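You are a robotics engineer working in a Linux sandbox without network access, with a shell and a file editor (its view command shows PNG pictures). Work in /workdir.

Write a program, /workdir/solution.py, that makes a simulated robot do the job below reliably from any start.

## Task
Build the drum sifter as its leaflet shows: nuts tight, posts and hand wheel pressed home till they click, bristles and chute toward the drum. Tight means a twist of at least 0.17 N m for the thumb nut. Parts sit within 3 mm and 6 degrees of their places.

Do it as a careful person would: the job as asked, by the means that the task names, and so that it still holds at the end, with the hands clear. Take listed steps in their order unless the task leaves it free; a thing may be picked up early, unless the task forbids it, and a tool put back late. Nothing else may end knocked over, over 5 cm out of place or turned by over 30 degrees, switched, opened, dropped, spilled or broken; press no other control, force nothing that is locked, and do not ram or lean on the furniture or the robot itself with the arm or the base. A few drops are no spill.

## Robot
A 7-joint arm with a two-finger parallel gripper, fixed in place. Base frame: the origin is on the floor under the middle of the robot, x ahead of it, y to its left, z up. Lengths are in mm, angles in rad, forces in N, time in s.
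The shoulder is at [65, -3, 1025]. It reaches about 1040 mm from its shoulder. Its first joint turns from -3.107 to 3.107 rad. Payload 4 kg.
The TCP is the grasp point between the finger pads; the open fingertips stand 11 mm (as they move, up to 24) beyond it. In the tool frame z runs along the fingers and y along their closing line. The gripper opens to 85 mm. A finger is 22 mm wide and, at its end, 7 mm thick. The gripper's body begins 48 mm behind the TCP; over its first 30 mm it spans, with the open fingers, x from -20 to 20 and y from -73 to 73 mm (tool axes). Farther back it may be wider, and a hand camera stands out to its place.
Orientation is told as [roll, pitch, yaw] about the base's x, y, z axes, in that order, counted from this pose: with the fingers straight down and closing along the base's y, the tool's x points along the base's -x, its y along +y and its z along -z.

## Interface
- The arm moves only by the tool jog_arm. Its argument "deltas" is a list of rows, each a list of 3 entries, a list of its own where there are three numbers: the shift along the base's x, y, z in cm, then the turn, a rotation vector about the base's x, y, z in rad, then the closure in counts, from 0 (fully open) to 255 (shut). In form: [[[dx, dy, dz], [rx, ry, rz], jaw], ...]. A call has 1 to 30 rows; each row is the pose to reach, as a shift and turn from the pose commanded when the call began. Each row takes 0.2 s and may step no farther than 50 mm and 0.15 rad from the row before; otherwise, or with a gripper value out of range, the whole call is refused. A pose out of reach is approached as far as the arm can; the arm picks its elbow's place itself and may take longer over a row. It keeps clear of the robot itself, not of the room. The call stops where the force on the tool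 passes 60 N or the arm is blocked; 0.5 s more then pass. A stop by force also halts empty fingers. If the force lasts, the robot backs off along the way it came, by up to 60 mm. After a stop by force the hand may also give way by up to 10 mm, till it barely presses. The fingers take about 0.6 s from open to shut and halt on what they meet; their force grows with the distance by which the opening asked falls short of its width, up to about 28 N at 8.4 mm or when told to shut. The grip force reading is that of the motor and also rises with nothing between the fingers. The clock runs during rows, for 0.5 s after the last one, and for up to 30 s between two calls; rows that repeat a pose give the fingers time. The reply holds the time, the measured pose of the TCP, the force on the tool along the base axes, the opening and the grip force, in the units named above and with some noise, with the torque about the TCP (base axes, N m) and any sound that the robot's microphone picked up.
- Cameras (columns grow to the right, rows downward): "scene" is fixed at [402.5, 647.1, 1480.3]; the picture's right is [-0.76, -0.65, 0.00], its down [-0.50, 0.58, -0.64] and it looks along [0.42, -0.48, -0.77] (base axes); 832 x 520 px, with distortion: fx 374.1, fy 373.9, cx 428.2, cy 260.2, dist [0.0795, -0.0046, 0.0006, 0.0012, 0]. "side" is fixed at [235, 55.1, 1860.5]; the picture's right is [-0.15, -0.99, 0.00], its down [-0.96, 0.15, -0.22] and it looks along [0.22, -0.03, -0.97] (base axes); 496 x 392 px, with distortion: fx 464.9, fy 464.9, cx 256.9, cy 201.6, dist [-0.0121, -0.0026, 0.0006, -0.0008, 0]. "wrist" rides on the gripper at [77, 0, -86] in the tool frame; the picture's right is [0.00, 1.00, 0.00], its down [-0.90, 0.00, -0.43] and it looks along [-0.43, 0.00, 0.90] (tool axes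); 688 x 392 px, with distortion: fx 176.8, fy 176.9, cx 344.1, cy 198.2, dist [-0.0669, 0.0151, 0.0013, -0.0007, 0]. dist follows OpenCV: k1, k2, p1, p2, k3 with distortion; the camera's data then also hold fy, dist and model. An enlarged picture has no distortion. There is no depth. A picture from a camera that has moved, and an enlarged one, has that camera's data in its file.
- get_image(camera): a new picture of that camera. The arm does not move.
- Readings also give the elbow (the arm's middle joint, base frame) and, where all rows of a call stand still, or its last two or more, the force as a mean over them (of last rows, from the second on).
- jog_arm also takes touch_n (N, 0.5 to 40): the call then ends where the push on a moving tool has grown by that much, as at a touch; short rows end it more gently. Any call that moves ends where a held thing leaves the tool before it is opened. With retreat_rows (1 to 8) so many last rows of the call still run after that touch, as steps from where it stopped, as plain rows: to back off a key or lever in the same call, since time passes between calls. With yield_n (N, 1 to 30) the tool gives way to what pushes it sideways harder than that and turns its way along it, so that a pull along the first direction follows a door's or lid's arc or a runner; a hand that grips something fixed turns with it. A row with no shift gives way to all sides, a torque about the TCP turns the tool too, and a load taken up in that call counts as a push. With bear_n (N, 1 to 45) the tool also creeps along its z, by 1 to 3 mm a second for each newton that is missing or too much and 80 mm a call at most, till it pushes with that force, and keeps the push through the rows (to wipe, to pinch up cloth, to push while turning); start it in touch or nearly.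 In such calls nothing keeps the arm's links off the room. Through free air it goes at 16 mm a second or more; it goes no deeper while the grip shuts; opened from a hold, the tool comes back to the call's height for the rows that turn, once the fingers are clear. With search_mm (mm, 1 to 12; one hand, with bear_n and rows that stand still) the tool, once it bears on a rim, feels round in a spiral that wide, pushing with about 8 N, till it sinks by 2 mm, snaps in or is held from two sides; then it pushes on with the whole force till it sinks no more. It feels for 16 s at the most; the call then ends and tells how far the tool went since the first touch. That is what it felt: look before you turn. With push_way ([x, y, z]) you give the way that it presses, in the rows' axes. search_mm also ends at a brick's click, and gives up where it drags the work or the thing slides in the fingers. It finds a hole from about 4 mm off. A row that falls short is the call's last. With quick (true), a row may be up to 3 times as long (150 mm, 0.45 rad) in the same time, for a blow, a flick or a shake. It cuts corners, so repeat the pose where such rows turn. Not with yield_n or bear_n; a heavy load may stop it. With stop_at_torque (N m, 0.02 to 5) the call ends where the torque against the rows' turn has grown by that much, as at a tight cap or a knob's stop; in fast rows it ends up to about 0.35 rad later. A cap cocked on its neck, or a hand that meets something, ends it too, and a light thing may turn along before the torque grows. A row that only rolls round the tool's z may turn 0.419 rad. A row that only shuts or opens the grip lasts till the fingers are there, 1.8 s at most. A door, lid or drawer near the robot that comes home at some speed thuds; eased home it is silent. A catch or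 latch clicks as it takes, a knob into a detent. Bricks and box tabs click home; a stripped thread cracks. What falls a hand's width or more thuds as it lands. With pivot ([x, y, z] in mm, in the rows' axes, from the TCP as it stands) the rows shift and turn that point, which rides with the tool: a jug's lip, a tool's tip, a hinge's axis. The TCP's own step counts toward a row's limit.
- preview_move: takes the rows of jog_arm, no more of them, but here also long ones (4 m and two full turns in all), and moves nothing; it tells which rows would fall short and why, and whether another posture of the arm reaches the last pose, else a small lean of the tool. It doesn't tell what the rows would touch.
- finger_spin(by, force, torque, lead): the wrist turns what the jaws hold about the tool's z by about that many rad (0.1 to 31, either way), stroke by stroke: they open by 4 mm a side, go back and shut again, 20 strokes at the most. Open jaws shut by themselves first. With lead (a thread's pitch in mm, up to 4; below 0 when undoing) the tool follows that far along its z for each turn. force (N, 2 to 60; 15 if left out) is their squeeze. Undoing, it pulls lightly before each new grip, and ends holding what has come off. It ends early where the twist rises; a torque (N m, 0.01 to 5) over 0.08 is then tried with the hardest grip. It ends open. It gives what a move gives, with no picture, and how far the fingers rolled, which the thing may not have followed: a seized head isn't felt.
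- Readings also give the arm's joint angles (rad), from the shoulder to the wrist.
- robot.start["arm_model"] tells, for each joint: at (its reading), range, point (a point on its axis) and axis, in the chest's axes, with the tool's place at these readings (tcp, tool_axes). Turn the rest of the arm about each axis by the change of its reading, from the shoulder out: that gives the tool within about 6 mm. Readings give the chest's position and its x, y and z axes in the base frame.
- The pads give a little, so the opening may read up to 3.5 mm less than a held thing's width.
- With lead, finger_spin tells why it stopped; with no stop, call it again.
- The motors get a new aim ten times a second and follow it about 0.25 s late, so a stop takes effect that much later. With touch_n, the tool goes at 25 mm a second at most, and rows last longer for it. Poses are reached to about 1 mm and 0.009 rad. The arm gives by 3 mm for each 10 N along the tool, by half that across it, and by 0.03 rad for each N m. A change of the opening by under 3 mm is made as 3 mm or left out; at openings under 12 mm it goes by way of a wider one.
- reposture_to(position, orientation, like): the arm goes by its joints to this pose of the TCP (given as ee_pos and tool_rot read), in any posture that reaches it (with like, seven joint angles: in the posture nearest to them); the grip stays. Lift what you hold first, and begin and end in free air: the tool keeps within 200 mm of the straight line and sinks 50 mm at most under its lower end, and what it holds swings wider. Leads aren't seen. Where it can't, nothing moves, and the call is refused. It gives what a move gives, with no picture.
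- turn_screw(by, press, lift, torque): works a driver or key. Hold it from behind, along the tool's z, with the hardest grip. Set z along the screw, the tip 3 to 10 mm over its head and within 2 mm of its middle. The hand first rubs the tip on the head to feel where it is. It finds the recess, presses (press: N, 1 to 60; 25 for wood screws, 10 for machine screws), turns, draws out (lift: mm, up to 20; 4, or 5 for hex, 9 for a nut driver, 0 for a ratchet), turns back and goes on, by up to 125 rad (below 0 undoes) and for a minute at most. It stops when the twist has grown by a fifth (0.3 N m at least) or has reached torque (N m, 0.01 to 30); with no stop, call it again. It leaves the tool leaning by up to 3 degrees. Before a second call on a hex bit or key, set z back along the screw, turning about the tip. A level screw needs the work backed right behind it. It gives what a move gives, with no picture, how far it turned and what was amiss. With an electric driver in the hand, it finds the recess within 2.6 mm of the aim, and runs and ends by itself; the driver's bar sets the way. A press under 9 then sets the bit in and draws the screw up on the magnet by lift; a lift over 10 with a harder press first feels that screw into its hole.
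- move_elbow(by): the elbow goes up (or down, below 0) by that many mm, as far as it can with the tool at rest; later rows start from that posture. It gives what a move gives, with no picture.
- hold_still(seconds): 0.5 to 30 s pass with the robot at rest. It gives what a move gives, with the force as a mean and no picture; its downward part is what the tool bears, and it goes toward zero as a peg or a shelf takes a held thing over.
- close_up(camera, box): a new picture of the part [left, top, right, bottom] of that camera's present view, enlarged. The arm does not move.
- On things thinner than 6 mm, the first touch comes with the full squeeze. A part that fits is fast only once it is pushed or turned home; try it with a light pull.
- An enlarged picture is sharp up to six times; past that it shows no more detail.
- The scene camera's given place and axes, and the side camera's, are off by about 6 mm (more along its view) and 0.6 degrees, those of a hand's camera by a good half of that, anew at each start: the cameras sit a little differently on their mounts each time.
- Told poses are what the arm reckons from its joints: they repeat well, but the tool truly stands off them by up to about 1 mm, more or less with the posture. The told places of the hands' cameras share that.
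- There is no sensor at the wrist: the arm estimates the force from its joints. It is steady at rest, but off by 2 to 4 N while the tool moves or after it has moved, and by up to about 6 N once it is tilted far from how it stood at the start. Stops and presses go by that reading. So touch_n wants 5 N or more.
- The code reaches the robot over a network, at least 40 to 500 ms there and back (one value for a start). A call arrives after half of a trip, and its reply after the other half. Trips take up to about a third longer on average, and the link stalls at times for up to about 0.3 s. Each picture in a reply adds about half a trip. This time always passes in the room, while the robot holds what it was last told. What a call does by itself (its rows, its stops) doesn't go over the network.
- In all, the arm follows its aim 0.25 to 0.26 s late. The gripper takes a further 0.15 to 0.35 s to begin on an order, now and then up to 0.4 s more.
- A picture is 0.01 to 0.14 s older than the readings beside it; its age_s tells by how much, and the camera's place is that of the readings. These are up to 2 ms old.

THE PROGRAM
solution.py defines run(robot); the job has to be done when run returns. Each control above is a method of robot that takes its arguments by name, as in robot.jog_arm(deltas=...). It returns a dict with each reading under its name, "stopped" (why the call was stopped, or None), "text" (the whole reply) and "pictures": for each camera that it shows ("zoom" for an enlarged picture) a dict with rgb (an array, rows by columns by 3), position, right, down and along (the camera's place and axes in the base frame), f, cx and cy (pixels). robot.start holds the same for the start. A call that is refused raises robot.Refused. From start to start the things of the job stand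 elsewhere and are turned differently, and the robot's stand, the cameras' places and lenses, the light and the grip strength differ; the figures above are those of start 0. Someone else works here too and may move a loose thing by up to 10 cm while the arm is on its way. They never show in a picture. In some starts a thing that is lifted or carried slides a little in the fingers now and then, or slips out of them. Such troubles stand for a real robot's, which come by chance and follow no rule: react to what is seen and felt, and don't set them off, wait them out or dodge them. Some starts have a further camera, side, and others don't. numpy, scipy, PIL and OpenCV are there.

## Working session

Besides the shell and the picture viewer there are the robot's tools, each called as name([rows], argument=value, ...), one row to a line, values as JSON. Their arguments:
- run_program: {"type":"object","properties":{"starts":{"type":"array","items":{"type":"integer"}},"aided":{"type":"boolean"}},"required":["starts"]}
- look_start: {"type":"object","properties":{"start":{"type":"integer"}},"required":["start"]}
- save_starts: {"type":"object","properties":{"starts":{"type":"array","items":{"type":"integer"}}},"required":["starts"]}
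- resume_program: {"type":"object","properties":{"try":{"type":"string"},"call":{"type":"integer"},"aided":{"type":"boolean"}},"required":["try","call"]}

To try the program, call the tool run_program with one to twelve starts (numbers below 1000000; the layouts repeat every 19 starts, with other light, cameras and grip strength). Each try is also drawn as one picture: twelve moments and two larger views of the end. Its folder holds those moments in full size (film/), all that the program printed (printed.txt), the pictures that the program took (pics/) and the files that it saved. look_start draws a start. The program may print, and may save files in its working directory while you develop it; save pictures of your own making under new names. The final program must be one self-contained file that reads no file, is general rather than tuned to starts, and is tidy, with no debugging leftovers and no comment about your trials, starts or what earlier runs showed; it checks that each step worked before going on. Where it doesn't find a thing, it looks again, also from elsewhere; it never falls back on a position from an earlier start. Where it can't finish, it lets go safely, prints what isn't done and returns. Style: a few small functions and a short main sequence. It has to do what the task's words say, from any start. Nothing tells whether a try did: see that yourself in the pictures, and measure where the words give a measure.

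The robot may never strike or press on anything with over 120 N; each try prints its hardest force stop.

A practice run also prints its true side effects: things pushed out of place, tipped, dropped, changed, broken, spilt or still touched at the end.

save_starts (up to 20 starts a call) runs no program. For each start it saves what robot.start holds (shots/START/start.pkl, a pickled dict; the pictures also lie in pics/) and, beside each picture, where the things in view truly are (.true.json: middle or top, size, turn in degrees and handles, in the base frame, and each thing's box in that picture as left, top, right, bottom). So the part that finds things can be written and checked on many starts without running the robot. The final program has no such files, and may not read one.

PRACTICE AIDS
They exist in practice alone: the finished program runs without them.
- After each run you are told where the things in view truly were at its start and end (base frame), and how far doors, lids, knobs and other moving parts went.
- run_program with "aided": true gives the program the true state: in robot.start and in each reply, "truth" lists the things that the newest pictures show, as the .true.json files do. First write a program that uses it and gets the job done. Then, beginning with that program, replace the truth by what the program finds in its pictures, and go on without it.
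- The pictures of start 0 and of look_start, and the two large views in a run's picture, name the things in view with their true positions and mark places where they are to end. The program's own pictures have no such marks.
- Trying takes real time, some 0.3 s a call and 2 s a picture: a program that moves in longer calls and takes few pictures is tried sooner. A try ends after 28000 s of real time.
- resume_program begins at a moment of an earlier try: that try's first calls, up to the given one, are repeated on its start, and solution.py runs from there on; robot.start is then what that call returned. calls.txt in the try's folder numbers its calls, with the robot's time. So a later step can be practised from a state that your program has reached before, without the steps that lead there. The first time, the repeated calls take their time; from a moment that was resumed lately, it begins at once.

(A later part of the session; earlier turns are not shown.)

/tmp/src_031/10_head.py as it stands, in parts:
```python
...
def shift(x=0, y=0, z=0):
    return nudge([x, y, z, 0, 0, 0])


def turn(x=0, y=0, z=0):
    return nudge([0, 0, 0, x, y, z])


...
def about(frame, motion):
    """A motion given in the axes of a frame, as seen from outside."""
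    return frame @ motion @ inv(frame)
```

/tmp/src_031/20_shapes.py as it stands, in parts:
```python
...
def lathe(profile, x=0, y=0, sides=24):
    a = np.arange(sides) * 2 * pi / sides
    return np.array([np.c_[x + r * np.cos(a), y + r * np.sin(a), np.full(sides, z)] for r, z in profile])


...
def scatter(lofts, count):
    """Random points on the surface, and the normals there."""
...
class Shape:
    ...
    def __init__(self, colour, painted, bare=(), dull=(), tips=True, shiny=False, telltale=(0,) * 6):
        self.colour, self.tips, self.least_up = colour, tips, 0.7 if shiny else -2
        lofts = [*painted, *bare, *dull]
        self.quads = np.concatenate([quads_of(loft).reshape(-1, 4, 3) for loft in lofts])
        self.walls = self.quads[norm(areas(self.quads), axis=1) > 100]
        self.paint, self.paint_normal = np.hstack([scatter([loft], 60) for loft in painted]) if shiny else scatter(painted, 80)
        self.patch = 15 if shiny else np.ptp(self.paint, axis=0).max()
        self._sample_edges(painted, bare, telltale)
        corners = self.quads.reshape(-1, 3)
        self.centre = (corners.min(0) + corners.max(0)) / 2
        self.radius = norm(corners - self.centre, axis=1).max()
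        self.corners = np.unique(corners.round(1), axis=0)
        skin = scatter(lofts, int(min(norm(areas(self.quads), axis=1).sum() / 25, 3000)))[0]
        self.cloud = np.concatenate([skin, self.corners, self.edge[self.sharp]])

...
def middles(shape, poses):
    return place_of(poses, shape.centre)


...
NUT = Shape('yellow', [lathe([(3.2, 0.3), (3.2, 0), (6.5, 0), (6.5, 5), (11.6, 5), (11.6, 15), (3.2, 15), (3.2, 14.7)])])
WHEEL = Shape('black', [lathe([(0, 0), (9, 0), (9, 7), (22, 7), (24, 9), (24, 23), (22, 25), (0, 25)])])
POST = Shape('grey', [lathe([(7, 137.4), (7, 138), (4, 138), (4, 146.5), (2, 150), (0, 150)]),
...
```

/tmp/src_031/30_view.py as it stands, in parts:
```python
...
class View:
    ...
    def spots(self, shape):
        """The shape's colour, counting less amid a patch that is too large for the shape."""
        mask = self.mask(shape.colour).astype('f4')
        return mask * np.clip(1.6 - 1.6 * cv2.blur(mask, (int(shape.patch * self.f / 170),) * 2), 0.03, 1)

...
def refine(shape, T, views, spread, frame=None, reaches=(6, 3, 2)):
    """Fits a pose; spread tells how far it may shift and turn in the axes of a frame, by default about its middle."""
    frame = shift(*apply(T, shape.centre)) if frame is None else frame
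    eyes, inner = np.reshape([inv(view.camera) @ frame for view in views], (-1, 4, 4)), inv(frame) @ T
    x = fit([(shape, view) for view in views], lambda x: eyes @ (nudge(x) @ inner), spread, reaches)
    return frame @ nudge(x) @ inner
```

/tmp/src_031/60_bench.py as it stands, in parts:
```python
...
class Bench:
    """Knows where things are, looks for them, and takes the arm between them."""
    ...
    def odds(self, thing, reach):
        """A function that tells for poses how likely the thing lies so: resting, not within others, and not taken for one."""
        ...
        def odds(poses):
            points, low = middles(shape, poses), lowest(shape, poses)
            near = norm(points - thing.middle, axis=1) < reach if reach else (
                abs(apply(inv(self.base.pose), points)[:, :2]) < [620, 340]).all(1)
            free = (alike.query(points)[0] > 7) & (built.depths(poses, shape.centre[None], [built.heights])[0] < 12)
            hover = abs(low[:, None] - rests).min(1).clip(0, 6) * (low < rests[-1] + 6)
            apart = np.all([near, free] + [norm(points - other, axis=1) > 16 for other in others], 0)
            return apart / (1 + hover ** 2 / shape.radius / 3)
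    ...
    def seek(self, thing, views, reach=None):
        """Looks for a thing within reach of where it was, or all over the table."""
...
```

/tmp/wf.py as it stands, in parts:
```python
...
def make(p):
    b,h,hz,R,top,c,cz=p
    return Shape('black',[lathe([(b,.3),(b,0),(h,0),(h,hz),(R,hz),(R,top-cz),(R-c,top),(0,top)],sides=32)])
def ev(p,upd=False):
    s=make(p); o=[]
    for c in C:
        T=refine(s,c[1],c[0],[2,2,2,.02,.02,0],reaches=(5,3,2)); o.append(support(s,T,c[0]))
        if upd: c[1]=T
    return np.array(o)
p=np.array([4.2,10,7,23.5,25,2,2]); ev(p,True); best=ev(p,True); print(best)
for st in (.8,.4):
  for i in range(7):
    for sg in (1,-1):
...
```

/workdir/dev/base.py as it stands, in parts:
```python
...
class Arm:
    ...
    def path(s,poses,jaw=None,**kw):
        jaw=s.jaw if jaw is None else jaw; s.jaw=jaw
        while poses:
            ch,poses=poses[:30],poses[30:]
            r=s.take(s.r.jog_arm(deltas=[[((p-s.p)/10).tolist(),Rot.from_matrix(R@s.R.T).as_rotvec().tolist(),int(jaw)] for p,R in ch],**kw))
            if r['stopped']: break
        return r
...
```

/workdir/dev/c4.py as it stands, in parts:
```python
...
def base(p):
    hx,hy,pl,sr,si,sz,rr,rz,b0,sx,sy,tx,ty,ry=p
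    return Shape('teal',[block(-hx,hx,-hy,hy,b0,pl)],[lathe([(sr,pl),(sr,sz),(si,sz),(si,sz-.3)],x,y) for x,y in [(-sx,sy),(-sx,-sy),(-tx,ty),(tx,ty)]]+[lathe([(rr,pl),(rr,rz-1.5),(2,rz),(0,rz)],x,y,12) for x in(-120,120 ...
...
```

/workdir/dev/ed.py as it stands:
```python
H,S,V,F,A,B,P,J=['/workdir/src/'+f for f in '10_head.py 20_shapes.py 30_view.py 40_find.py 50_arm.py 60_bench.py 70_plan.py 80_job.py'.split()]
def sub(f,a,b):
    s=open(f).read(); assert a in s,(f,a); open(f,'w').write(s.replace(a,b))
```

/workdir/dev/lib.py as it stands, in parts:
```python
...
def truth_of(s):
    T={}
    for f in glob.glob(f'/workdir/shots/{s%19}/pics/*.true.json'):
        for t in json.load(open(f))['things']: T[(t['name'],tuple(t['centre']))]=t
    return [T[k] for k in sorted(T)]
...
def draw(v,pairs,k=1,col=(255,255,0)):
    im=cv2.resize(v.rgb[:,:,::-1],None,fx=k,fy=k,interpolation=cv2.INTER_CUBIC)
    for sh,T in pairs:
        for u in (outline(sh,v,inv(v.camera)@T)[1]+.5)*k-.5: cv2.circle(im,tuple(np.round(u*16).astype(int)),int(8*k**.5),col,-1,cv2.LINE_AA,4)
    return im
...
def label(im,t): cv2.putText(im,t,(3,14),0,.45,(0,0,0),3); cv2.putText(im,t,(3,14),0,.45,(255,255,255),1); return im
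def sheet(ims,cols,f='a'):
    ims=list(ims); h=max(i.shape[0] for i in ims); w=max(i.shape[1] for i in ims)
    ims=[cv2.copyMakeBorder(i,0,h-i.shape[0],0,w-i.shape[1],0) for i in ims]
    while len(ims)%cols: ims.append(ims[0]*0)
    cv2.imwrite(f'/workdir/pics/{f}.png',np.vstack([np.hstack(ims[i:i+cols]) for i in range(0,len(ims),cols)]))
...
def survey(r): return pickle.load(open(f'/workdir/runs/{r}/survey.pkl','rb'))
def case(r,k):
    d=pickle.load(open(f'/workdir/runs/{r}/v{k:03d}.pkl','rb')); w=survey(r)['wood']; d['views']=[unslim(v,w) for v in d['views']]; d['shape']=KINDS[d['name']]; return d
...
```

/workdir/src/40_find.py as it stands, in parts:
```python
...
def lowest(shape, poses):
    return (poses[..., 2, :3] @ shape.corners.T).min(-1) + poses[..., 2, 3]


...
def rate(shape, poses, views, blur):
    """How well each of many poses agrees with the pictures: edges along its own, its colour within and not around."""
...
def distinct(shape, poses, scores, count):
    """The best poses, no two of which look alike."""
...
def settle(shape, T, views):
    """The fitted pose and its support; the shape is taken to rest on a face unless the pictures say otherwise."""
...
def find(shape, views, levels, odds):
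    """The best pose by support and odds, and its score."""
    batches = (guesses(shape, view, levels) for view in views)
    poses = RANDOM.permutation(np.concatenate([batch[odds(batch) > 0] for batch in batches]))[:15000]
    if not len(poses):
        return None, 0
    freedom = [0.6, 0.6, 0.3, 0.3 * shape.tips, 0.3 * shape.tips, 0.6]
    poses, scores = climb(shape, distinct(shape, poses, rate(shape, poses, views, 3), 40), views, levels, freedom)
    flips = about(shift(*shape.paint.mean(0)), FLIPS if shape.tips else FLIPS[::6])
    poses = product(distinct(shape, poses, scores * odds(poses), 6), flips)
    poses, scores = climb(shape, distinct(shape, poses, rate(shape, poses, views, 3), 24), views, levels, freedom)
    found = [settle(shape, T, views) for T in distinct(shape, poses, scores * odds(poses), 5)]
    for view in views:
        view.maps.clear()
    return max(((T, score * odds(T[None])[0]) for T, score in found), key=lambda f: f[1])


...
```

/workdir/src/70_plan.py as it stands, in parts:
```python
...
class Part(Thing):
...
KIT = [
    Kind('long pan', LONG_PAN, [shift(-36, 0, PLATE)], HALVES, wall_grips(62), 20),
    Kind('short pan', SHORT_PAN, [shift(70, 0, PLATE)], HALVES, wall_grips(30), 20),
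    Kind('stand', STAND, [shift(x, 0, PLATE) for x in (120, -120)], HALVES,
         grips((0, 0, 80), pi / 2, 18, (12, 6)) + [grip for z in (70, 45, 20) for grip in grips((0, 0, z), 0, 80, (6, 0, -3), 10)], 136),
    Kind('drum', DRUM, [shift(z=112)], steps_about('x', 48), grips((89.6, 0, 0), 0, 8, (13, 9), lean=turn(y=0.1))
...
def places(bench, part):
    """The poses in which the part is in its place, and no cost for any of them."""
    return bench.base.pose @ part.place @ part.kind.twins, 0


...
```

View /workdir/pics/a.png

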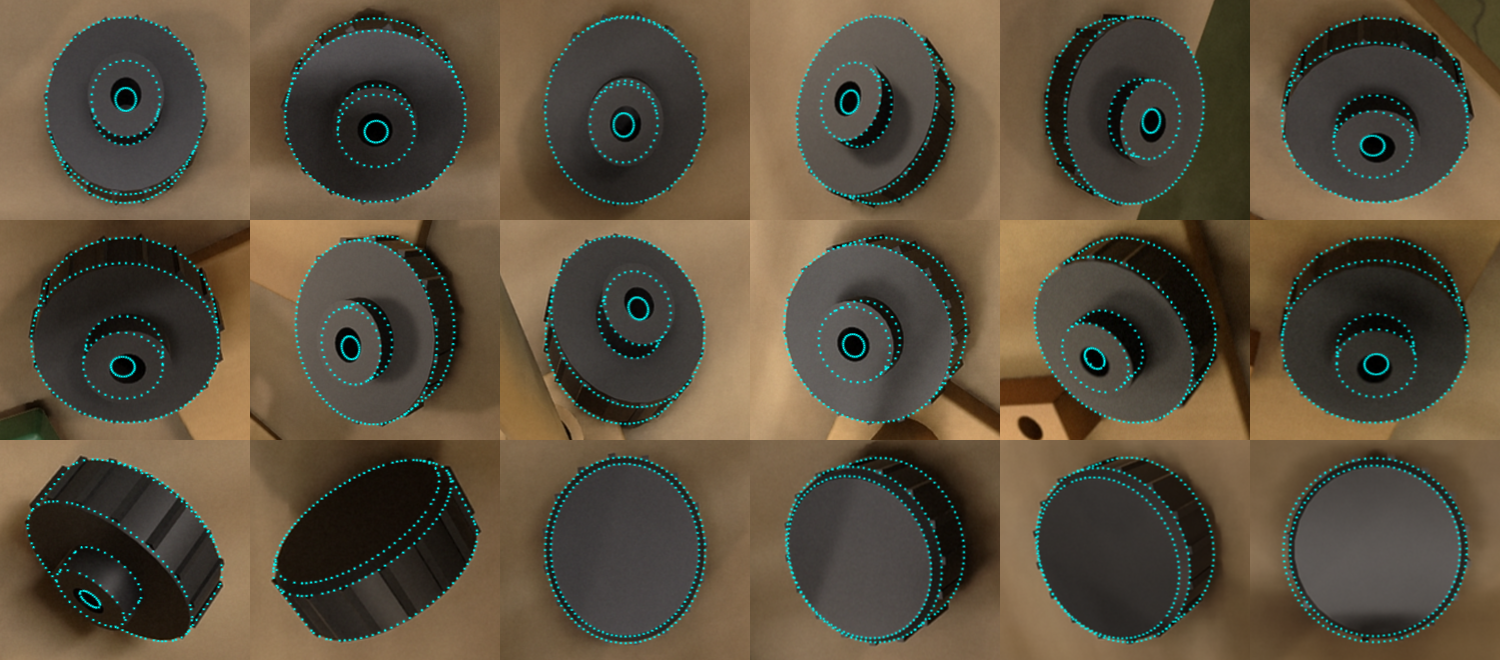

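```bash
cd /workdir/dev; python3 - <<'E'
from lib import *
print([t for t in truth_of(7) if 'wheel' in t['name']])
E
python3 - <<'E'
s=open('/tmp/wf.py').read()
s=s.replace("T=refine(s,c[1],c[0],[2,2,2,.02,.02,0],reaches=(5,3,2));","T=refine(s,c[1],c[0],[2,2,2,.02,.02,0],reaches=(5,3,2));")
s=s.replace("p=np.array([4.2,10,7,23.5,25,2,2])","p=np.array([4.3,11,8,24,24,2,2.])").replace("for i in range(7):","for i in range(1,7):")
s=s.replace("lathe([(b,.3),(b,0),(h,0)","lathe([(b,1),(b,0),(h,0)")
open('/tmp/wf.py','w').write(s)
E
python3 /tmp/wf.py
```

```text
[{'name': 'hand wheel', 'centre': [760.0, -195.0, 752.0], 'size': [48.0, 48.0, 25.0], 'yaw': 165.0, 'tilt': 0, 'foot_top_z': [740.0, 765.0], 'box': [508, 325, 531, 347]}]
[0.427 0.454 0.56  0.491 0.457 0.569 0.468 0.585 0.591 0.493 0.569]
[ 4.3 11.   7.2 24.  24.   2.   2. ] [0.502 0.555 0.641 0.584 0.548 0.636 0.41  0.584 0.564 0.474 0.545]
[ 4.3 11.   7.2 24.  24.   2.   2. ] [0.502 0.555 0.641 0.584 0.548 0.636 0.41  0.584 0.564 0.474 0.545]
[np.float64(740.6), np.float64(738.7), np.float64(739.9), np.float64(748.2), np.float64(740.4), np.float64(748.3), np.float64(739.8), np.float64(741.2), np.float64(742.4), np.float64(741.0), np.float64(740.8)]
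```

View /workdir/pics/a.png

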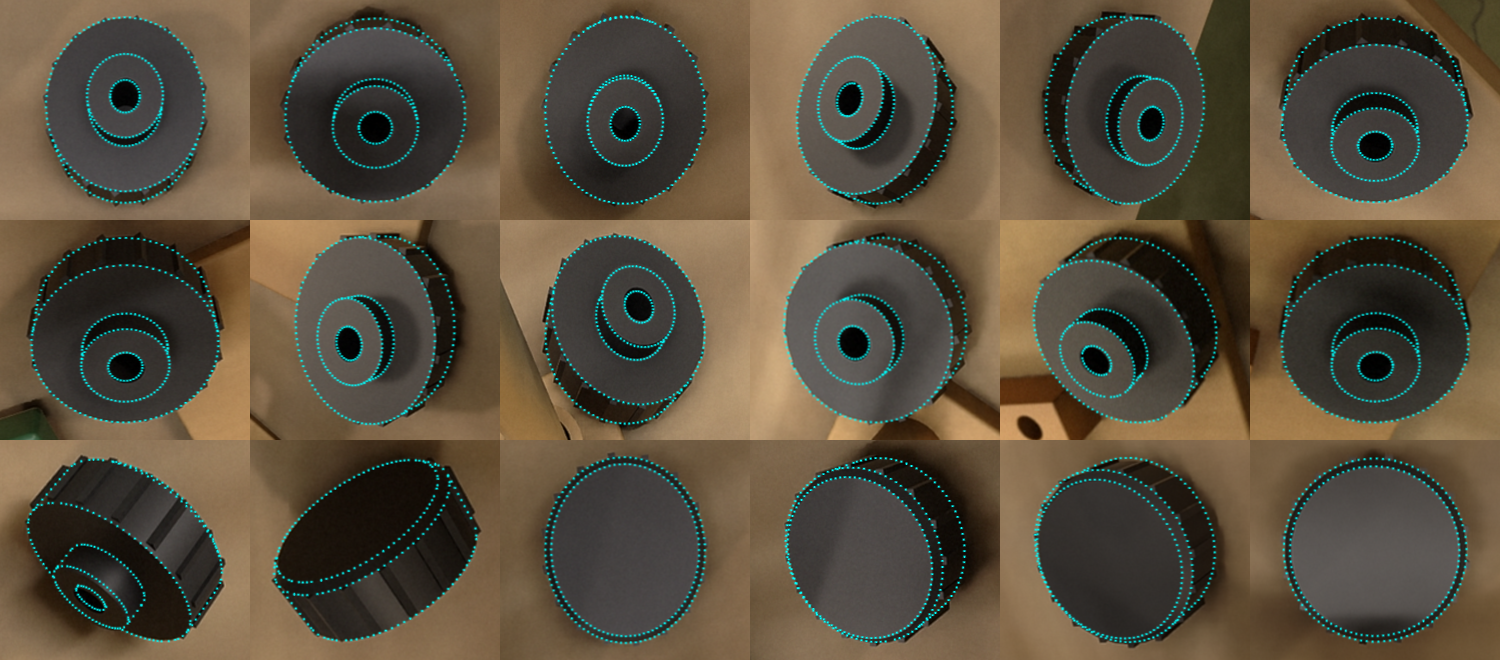

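```bash
cd /workdir; python3 - <<'E'
import sys; sys.path.insert(0,'/workdir/dev')
from ed import *
sub(S,"lathe([(0, 0), (9, 0), (9, 7), (22, 7), (24, 9), (24, 23), (22, 25), (0, 25)])","lathe([(4.3, 1), (4.3, 0), (11, 0), (11, 7), (24, 7), (24, 23), (22, 25), (0, 25)])")
E
cd dev; cat > rs.py <<'E'
# rs.py RUN:k[:reach] k ... : seek again on saved views
from lib import *
ims=[]
for a in sys.argv[1:]:
    w=a.split(':')
    if w[0][0]=='0' and '_' in w[0]: r=w.pop(0)
    d=case(r,int(w[0])); S=survey(r); b=Bench(None); b.base.pose,b.leaflet.pose,b.table=S['base'],S['leaflet'],S['base'][2,3]
    k=[k for k in KIT if k.name==d['name']][0]; p=Part(k,k.places[0]); p.pose=d['was']
    T,s=b.seek(p,d['views'],float(w[1]) if w[1:] else p.shape.radius+40)
    old=max(d['found'],key=lambda f:f[1])
    print(r,w[0],'old %.2f'%old[1],'new %.2f'%s,(middles(p.shape,T)).round(),'low %.1f'%(lowest(p.shape,T)-b.table),'up %.2f'%T[2,2],flush=True)
    ims.append(label(cv2.resize(draw(d['views'][0],[(p.shape,T)]),(375,214),interpolation=cv2.INTER_AREA),w[0]+' %.2f'%s))
sheet(ims,4)
E
python3 rs.py 032_start121:169 174:260 177 032_start126:148 151 162:260 165 169 189:260 192 196 201 032_start131:115 117:260 120 030_start61:126:260 129 032_start137:159
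```

```text
032_start121 169 old 0.61 new 0.61 [ 760. -196.  753.] low 0.9 up 1.00
032_start121 174 old 0.36 new 0.28 [ 695. -318.  763.] low -1.0 up -0.68
032_start121 177 old 0.23 new 0.24 [ 686. -180.  752.] low -0.0 up 1.00
032_start126 148 old 0.49 new 0.51 [ 465. -262.  753.] low 0.9 up 1.00
032_start126 151 old 0.48 new 0.36 [ 465. -114.  761.] low -0.0 up -0.86
032_start126 162 old 0.46 new 0.69 [ 280. -194.  751.] low -0.6 up -1.00
032_start126 165 old 0.37 new 0.62 [ 280. -194.  751.] low -0.4 up -1.00
032_start126 169 old 0.47 new 0.47 [354. 230. 764.] low 0.7 up -0.00
032_start126 189 old 0.50 new 0.68 [418. 333. 760.] low 8.4 up -1.00
032_start126 192 old 0.33 new 0.51 [419. 333. 760.] low 7.9 up -1.00
032_start126 196 old 0.27 new 0.48 [350. 228. 751.] low -0.8 up -1.00
032_start126 201 old 0.26 new 0.49 [350. 229. 752.] low 0.0 up -1.00
032_start131 115 old 0.27 new 0.31 [ 680. -344.  755.] low -0.1 up 0.94
032_start131 117 old 0.48 new 0.49 [ 681. -339.  755.] low -0.0 up 0.95
032_start131 120 old 0.30 new 0.29 [ 680. -341.  754.] low -0.0 up 0.99
030_start61 126 old 0.52 new 0.58 [ 590. -202.  760.] low 9.0 up -1.00
030_start61 129 old 0.43 new 0.58 [ 591. -202.  760.] low 9.0 up -1.00
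032_start137 159 old 0.48 new 0.53 [ 476. -110.  753.] low -0.2 up 1.00
```

```bash
cd /workdir/dev; python3 - <<'E'
from lib import *
for k in KIT: print(k.name,k.shape.centre,k.shape.edge.mean(0),k.shape.paint.mean(0),round(k.shape.radius))
for r,k in [('032_start121',177),('032_start131',120)]:
    d=case(r,k); T=max(d['found'],key=lambda f:f[1])[0]; Tf=T@shift(z=32)@turn(x=pi); Tf,s=settle(WHEEL,Tf,d['views']); T,s0=settle(WHEEL,T,d['views'])
    print(s0,s,[rate(WHEEL,np.array([T,Tf]),d['views'],b) for b in (3,1.5)],lowest(WHEEL,np.array([T,Tf])))
E
```

```text
long pan [ 0.  0. 15.] [ 0.    0.   15.93] [ 1.187 -1.199  9.019] 79
short pan [ 0.  0. 15.] [ 0.     0.    15.924] [-2.258  0.49   9.251] 58
stand [ 0.  0. 50.] [-0.     0.    66.245] [-0.545  0.541 43.621] 65
drum [12.  0.  0.] [50.567 -0.     0.   ] [-4.342  1.956 -1.206] 148
keeper [0. 0. 6.] [-0.  0.  6.] [ 0.611 -2.562  6.238] 41
nut [0.  0.  7.5] [-0.    -0.     7.344] [ 0.113 -0.143  9.542] 14
wheel [ 0.   0.  12.5] [-0.    -0.    12.629] [-3.288  0.083 14.559] 26
post [ 0.  0. 75.] [ -0.      0.    103.019] [ -0.441   0.539 106.257] 75
brush [  0. -13.   9.] [ 0.    -8.357  9.   ] [  0.488 -21.251   9.196] 78
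hopper [0.496 0.    0.004] [-3.378  0.    13.766] [-5.836 -5.287 12.143] 76
0.2880215855586259 0.49961888164404894 [array([0.052, 0.079]), array([0.037, 0.062])] [734.394 739.674]
0.27527147430866794 0.4514969390721329 [array([0.069, 0.065]), array([0.043, 0.045])] [739.19  739.292]
```

```bash
cd /workdir; python3 - <<'E'
import sys; sys.path.insert(0,'/workdir/dev')
from ed import *
sub(F,"""    found = [settle(shape, T, views) for T in distinct(shape, poses, scores * odds(poses), 5)]
    for view in views:
        view.maps.clear()
    return max(((T, score * odds(T[None])[0]) for T, score in found), key=lambda f: f[1])
""","""
    def best_of(starts):
        found = [settle(shape, T, views) for T in starts]
        return max(((T, score * odds(T[None])[0]) for T, score in found), key=lambda f: f[1])
    best = best_of(distinct(shape, poses, scores * odds(poses), 5))
    turned_over = best_of([best[0] @ about(shift(*shape.heart), turn(x=pi))]) if shape.tips else best
    for view in views:
        view.maps.clear()
    return max(best, turned_over, key=lambda f: f[1])
""")
sub(S,"""        self.patch = 15""","""        self.heart = scatter(painted, 3000)[0].mean(0)
        self.patch = 15""")
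E
cd dev; python3 rs.py 032_start121:169 174:260 177 032_start126:148 151 162:260 165 169 189:260 192 196 201 032_start131:115 117:260 120 030_start61:126:260 129 032_start137:159; python3 - <<'E'
from lib import *
ims=[]
for r,k in [('032_start121',177),('032_start126',151),('032_start131',120),('032_start121',174)]:
    for v in case(r,k)['views'][:2]:
        m=v.spots(WHEEL); im=v.rgb[:,:,::-1].copy(); im[...,2]=np.maximum(im[...,2],(m*255).astype('u1')); ims.append(cv2.resize(im,(375,214)))
sheet(ims,4)
E
```

```text
032_start121 169 old 0.61 new 0.54 [ 760. -196.  753.] low 0.9 up 1.00
032_start121 174 old 0.36 new 0.24 [ 705. -318.  760.] low 0.0 up 0.72
032_start121 177 old 0.23 new 0.47 [ 687. -180.  752.] low 0.1 up -1.00
032_start126 148 old 0.49 new 0.46 [ 465. -262.  753.] low 0.9 up 1.00
032_start126 151 old 0.48 new 0.39 [ 468. -114.  765.] low 2.6 up 0.50
032_start126 162 old 0.46 new 0.67 [ 280. -194.  751.] low -0.6 up -1.00
032_start126 165 old 0.37 new 0.63 [ 280. -194.  751.] low -0.4 up -1.00
032_start126 169 old 0.47 new 0.44 [354. 230. 764.] low 0.7 up -0.00
032_start126 189 old 0.50 new 0.65 [418. 333. 760.] low 8.3 up -1.00
032_start126 192 old 0.33 new 0.54 [419. 333. 760.] low 7.9 up -1.00
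032_start126 196 old 0.27 new 0.46 [350. 227. 752.] low 0.0 up -1.00
032_start126 201 old 0.26 new 0.51 [350. 229. 752.] low 0.0 up -1.00
032_start131 115 old 0.27 new 0.44 [ 680. -343.  758.] low 0.2 up -0.96
032_start131 117 old 0.48 new 0.60 [ 681. -341.  758.] low -0.0 up -0.95
032_start131 120 old 0.30 new 0.28 [ 680. -341.  755.] low 2.5 up 1.00
030_start61 126 old 0.52 new 0.59 [ 590. -202.  760.] low 9.0 up -1.00
030_start61 129 old 0.43 new 0.60 [ 591. -202.  760.] low 9.0 up -1.00
032_start137 159 old 0.48 new 0.46 [ 476. -110.  753.] low -0.2 up 1.00
```

View /workdir/pics/a.png

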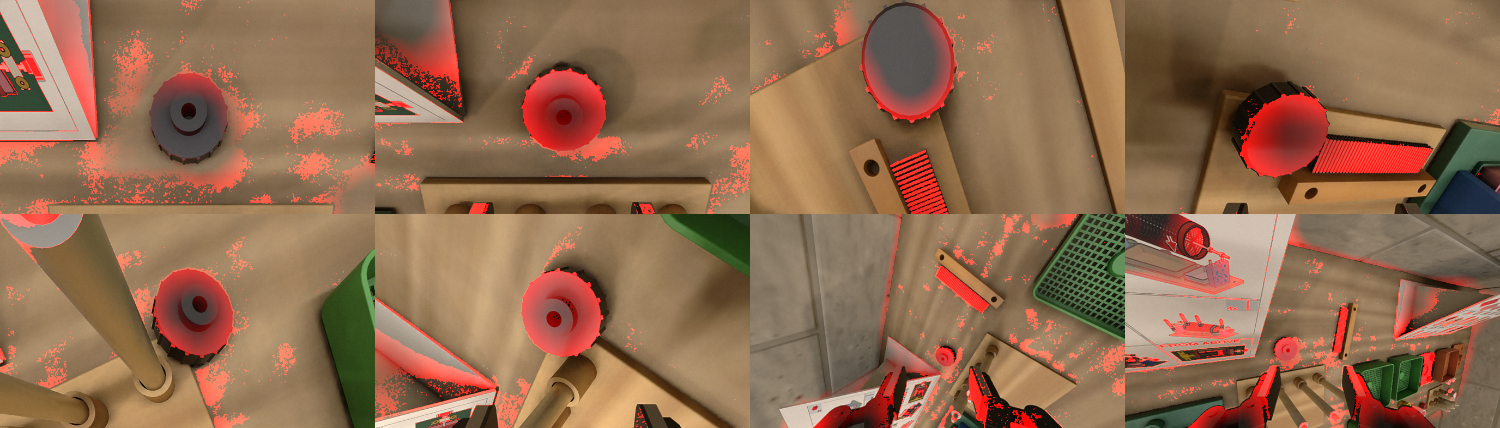

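```bash
cd /workdir && wc -l src/*.py && cat build.sh && cat src/10_head.py src/20_shapes.py
```

```text
   72 src/10_head.py
  149 src/20_shapes.py
  179 src/30_view.py
  177 src/40_find.py
  152 src/50_arm.py
  311 src/60_bench.py
  135 src/70_plan.py
  310 src/80_job.py
 1485 total
#!/bin/bash
# usage: build.sh [extra python appended] ; build.sh final
cd /workdir
if [ "$1" = final ]; then cat src/*.py | grep -v '# dev$' > solution.py; else cat src/*.py dev/debug.py > solution.py; echo "$1" >> solution.py; fi
python3 -c "import time;t=time.time();import solution;print('ok',round(time.time()-t,1),'s',len(open('solution.py').readlines()),'lines')"
"""Builds the drum sifter. Lengths are in mm, angles in rad, poses are 4 x 4 matrices."""
import re
from collections import namedtuple
from contextlib import suppress
from functools import cached_property, lru_cache

import cv2
import numpy as np
from numpy import pi
from numpy.linalg import inv, norm
from scipy.spatial import KDTree
from scipy.spatial.transform import Rotation

RANDOM = np.random.default_rng(0)
UP = np.array([0, 0, 1.0])


# ---------------------------------------------------------------- poses

def nudge(step):
    """The pose, or stack of poses, made of a shift and a rotation vector."""
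    step = np.asarray(step, float)
    T = np.zeros(step.shape[:-1] + (4, 4))
    T.reshape(-1, 4, 4)[:, :3, :3] = Rotation.from_rotvec(step[..., 3:].reshape(-1, 3)).as_matrix()
    T[..., :3, 3], T[..., 3, 3] = step[..., :3], 1
    return T


def shift(x=0, y=0, z=0):
    return nudge([x, y, z, 0, 0, 0])


def turn(x=0, y=0, z=0):
    return nudge([0, 0, 0, x, y, z])


def steps_about(axis, count):
    """A full circle of turns about x, y or z."""
    return nudge(np.outer(np.arange(count) * 2 * pi / count, np.eye(6)[3 + 'xyz'.index(axis)]))


def product(first, second):
    """Each pose of one stack followed by each of another."""
    return (np.reshape(first, (-1, 1, 4, 4)) @ np.reshape(second, (-1, 4, 4))).reshape(-1, 4, 4)


def rotvec(T):
    return Rotation.from_matrix(T[..., :3, :3]).as_rotvec()


def apply(T, points):
    return np.asarray(points) @ T[:3, :3].T + T[:3, 3]


def place_of(poses, point=(0, 0, 0)):
    """Where a point of a frame, or of each in a stack, lies."""
    return poses[..., :3, :3] @ np.asarray(point, float) + poses[..., :3, 3]


def unit(v):
    return v / (norm(v, axis=-1, keepdims=True) + 1e-12)


def swing(a, b):
    """The shortest turn that takes direction a to direction b."""
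    axis = np.cross(a, b)
    return turn(*unit(axis + [1e-9, 0, 0]) * np.arctan2(norm(axis), np.dot(a, b)))


def about(frame, motion):
    """A motion given in the axes of a frame, as seen from outside."""
    return frame @ motion @ inv(frame)


# ---------------------------------------------------------------- shapes: each loft is a stack of rings

def lathe(profile, x=0, y=0, sides=24):
    a = np.arange(sides) * 2 * pi / sides
    return np.array([np.c_[x + r * np.cos(a), y + r * np.sin(a), np.full(sides, z)] for r, z in profile])


def tub(profile, x=0, y=0):
    """Rounded rectangles: half length, half width, corner radius, height."""
    arc = np.linspace(0, 1, 5 if any(row[2] for row in profile) else 1)
    corners = [(1, 1), (-1, 1), (-1, -1), (1, -1)]
    return np.array([[(x + sx * (hx - r) + r * np.cos(a), y + sy * (hy - r) + r * np.sin(a), z)
                      for k, (sx, sy) in enumerate(corners) for a in (k + arc) * pi / 2] for hx, hy, r, z in profile])


def block(x0, x1, y0, y1, z0, z1):
    hx, hy = (x1 - x0) / 2, (y1 - y0) / 2
    return tub([(0, 0, 0, z0), (hx, hy, 0, z0), (hx, hy, 0, z1), (0, 0, 0, z1)], x0 + hx, y0 + hy)


def bore(x, y, radius, bottom, top):
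    """The two mouths of a hole along z."""
    return [lathe([(radius + 0.1, top), (radius, top), (radius, top - 0.3)], x, y, 16),
            lathe([(radius, bottom + 0.3), (radius, bottom), (radius + 0.1, bottom)], x, y, 16)]


def quads_of(loft):
    following = np.roll(loft, -1, 1)
    return np.stack([loft[:-1], following[:-1], following[1:], loft[1:]], 2)


def areas(quads):
    """Outward normals, as long as the quads are large."""
    return np.cross(quads[..., 2, :] - quads[..., 0, :], quads[..., 3, :] - quads[..., 1, :]) / 2


def folds(loft):
    """Where two quads meet: both ends and both normals."""
    n = unit(areas(quads_of(loft)))
    return np.concatenate([np.stack([loft[1:-1], np.roll(loft, -1, 1)[1:-1], n[:-1], n[1:]], 2).reshape(-1, 4, 3),
                           np.stack([loft[:-1], loft[1:], np.roll(n, 1, 1), n], 2).reshape(-1, 4, 3)])


def scatter(lofts, count):
    """Random points on the surface, and the normals there."""
    quads = np.concatenate([quads_of(loft).reshape(-1, 4, 3) for loft in lofts])
    size = norm(areas(quads), axis=1)
    q = quads[RANDOM.choice(len(quads), count, p=size / size.sum())]
    s, t = RANDOM.random((2, count, 1))
    return (1 - t) * ((1 - s) * q[:, 0] + s * q[:, 1]) + t * ((1 - s) * q[:, 3] + s * q[:, 2]), unit(areas(q))


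class Shape:
    """A rigid shape. Painted lofts have its colour, bare ones only show edges, dull ones only take up room.

    A shiny shape has its colour only where it faces up. One that tips may lie on any of its sides.
    Edges within the telltale box, which tell more about the pose than the others do, count several times.
    """

    def __init__(self, colour, painted, bare=(), dull=(), tips=True, shiny=False, telltale=(0,) * 6):
        self.colour, self.tips, self.least_up = colour, tips, 0.7 if shiny else -2
        lofts = [*painted, *bare, *dull]
        self.quads = np.concatenate([quads_of(loft).reshape(-1, 4, 3) for loft in lofts])
        self.walls = self.quads[norm(areas(self.quads), axis=1) > 100]
        self.paint, self.paint_normal = np.hstack([scatter([loft], 60) for loft in painted]) if shiny else scatter(painted, 80)
        self.heart = scatter(painted, 3000)[0].mean(0)
        self.patch = 15 if shiny else np.ptp(self.paint, axis=0).max()
        self._sample_edges(painted, bare, telltale)
        corners = self.quads.reshape(-1, 3)
        self.centre = (corners.min(0) + corners.max(0)) / 2
        self.radius = norm(corners - self.centre, axis=1).max()
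        self.corners = np.unique(corners.round(1), axis=0)
        skin = scatter(lofts, int(min(norm(areas(self.quads), axis=1).sum() / 25, 3000)))[0]
        self.cloud = np.concatenate([skin, self.corners, self.edge[self.sharp]])

    def _sample_edges(self, painted, bare, box):
        """Points along the folds, with their direction and the normals of the two faces that meet there."""
        coloured = np.concatenate([folds(loft) for loft in painted])
        rows = np.concatenate([coloured] + [folds(loft) for loft in bare])
        length, flat = norm(rows[:, 1] - rows[:, 0], axis=1), (rows[:, 2] * rows[:, 3]).sum(1)
        counts = np.ceil(length / max(2, np.ptp(self.quads) / 50)).astype(int) * (length > 0.5) * (abs(flat) < 0.9999)
        index = np.arange(len(rows)).repeat(counts)
        share = np.concatenate([(np.arange(n) + 0.5) / n for n in counts if n])[:, None]
        points = (1 - share) * rows[index, 0] + share * rows[index, 1]
        repeats = 1 + 3 * ((points > box[::2]) & (points < box[1::2])).all(1)
        self.edge, index = points.repeat(repeats, 0), index.repeat(repeats)
        self.tangent, self.normals = unit(rows[index, 1] - rows[index, 0]), rows[index, 2:]
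        self.sharp, self.painted = flat[index] < 0.8, index < len(coloured)
        chance = np.where(self.sharp, 1, 0.4) / repeats.repeat(repeats)
        self.few = RANDOM.choice(len(chance), 160, p=chance / chance.sum())


def middles(shape, poses):
    return place_of(poses, shape.centre)


def pan_shape(colour, hx):
    return Shape(colour, [tub([(0, 0, 0, 0), (hx - 4, 46, 6, 0), (hx, 50, 6, 30), (hx - 2.5, 47.5, 3.5, 30),
                               (hx - 6.2, 43.8, 3.5, 2.5), (0, 0, 0, 2.5)])])


def stand_shape():
    outline = [(-40, 0), (40, 0), (40, 100), (7.5, 100), (4.5, 97), (4.5, 90),
               (-4.5, 90), (-4.5, 97), (-7.5, 100), (-40, 100)]
    slab = np.array([[(x, k * y, 50 + k * (z - 50)) for y, z in outline]
                     for x, k in [(-9, 0), (-9, 1), (9, 1), (9, 0)]])
    return Shape('blue', [slab], bore(0, -27, 4, 0, 100) + bore(0, 27, 4, 0, 100), telltale=(-10, 10, -8, 8, -1, 101))


def drum_shape():
    """The axle lies along x, with its long end ahead."""
    def along_x(profile, sides=24):
        return apply(turn(y=pi / 2), lathe(profile, sides=sides))
    rings = [along_x([(47, a + 1), (47, a), (52, a), (52, a + 12), (47, a + 12), (47, a + 11)], 48) for a in (-75, 63)]
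    axle = [along_x([(0, -136), (4, -136), (4, -78)]), along_x([(4, 78), (4, 158), (2.5, 160), (0, 160)])]
    collars = [along_x([(4, a - 3), (8, a - 3), (8, a + 3), (4, a + 3)]) for a in (-106, 106, 138)]
    return Shape('red', rings, axle + collars, [along_x([(49, -63), (49, 63)])], telltale=(134, 161, -9, 9, -9, 9))


def hopper_shape():
    box = tub([(25.5, 26.5, 2.5, -2), (28, 29, 5, -2), (28, 29, 5, 39), (25.5, 26.5, 2.5, 39), (25.5, 26.5, 2.5, 5)])
    chute = apply(shift(0, 0, -10) @ turn(y=pi / 4), block(0, 34, -14, 14, -7, 7))
    return Shape('yellow', [box, block(-23, -1, -72, 72, -10, -3)],
                 bore(-12, -60, 5, -10, -3) + bore(-12, 60, 5, -10, -3), [chute])


TRAY, PLATE, ROD_TIP = 9, 18, 142.5
RODS = [(x, y) for x in (-120, 120) for y in (-27, 27)]
SOCKETS = [(-120, 60), (-120, -60), (-60, 68), (60, 68)]
FRAMES = [(-36, 61), (70, 29)]
BASE = Shape('teal', [block(-149.5, 149.5, -84.25, 84.25, 0, PLATE)],
             [lathe([(11, PLATE), (11, 34), (7.25, 34), (7.25, 33.7)], x, y) for x, y in SOCKETS]
             + [lathe([(3, PLATE), (3, ROD_TIP - 1.5), (2, ROD_TIP), (0, ROD_TIP)], x, y, 12) for x, y in RODS]
             + [tub([(hx + 2, 51, 0, PLATE), (hx + 2, 51, 0, 23), (hx, 49, 0, 23), (hx, 49, 0, PLATE)], x) for x, hx in FRAMES],
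             tips=False)
LONG_PAN, SHORT_PAN = pan_shape('brown', 62), pan_shape('pink', 30)
STAND, DRUM, HOPPER = stand_shape(), drum_shape(), hopper_shape()
KEEPER = Shape('white', [block(-9, 9, -40, 40, 0, 12)], bore(0, -27, 4, 0, 12) + bore(0, 27, 4, 0, 12))
NUT = Shape('yellow', [lathe([(3.2, 0.3), (3.2, 0), (6.5, 0), (6.5, 5), (11.6, 5), (11.6, 15), (3.2, 15), (3.2, 14.7)])])
WHEEL = Shape('black', [lathe([(4.3, 1), (4.3, 0), (11, 0), (11, 7), (24, 7), (24, 23), (22, 25), (0, 25)])])
POST = Shape('grey', [lathe([(7, 137.4), (7, 138), (4, 138), (4, 146.5), (2, 150), (0, 150)]),
                      lathe([(0, 0), (7, 0), (7, 137.4)])], shiny=True, telltale=(-8, 8, -8, 8, 136, 151))
BRUSH = Shape('black', [block(-55, 55, -35, -9, 6.5, 11.5)],
              [block(-74, 74, -9, 9, 0, 18)] + bore(-60, 0, 4.7, 0, 18) + bore(60, 0, 4.7, 0, 18))
CRADLE = Shape('wood', [block(x - 9, x + 9, -30, 30, 0, 72) for x in (-120, 120)])
SHEET = tub([(0, 0, 0, 0), *[(210, 0.5, 0, z) for z in np.linspace(0, 297, 28)], (0, 0, 0, 297)])
LEAFLET = Shape('white', [apply(turn(x=-pi / 6), SHEET)], dull=[block(-212, 212, 3, 200, 0, 1)], tips=False)
```

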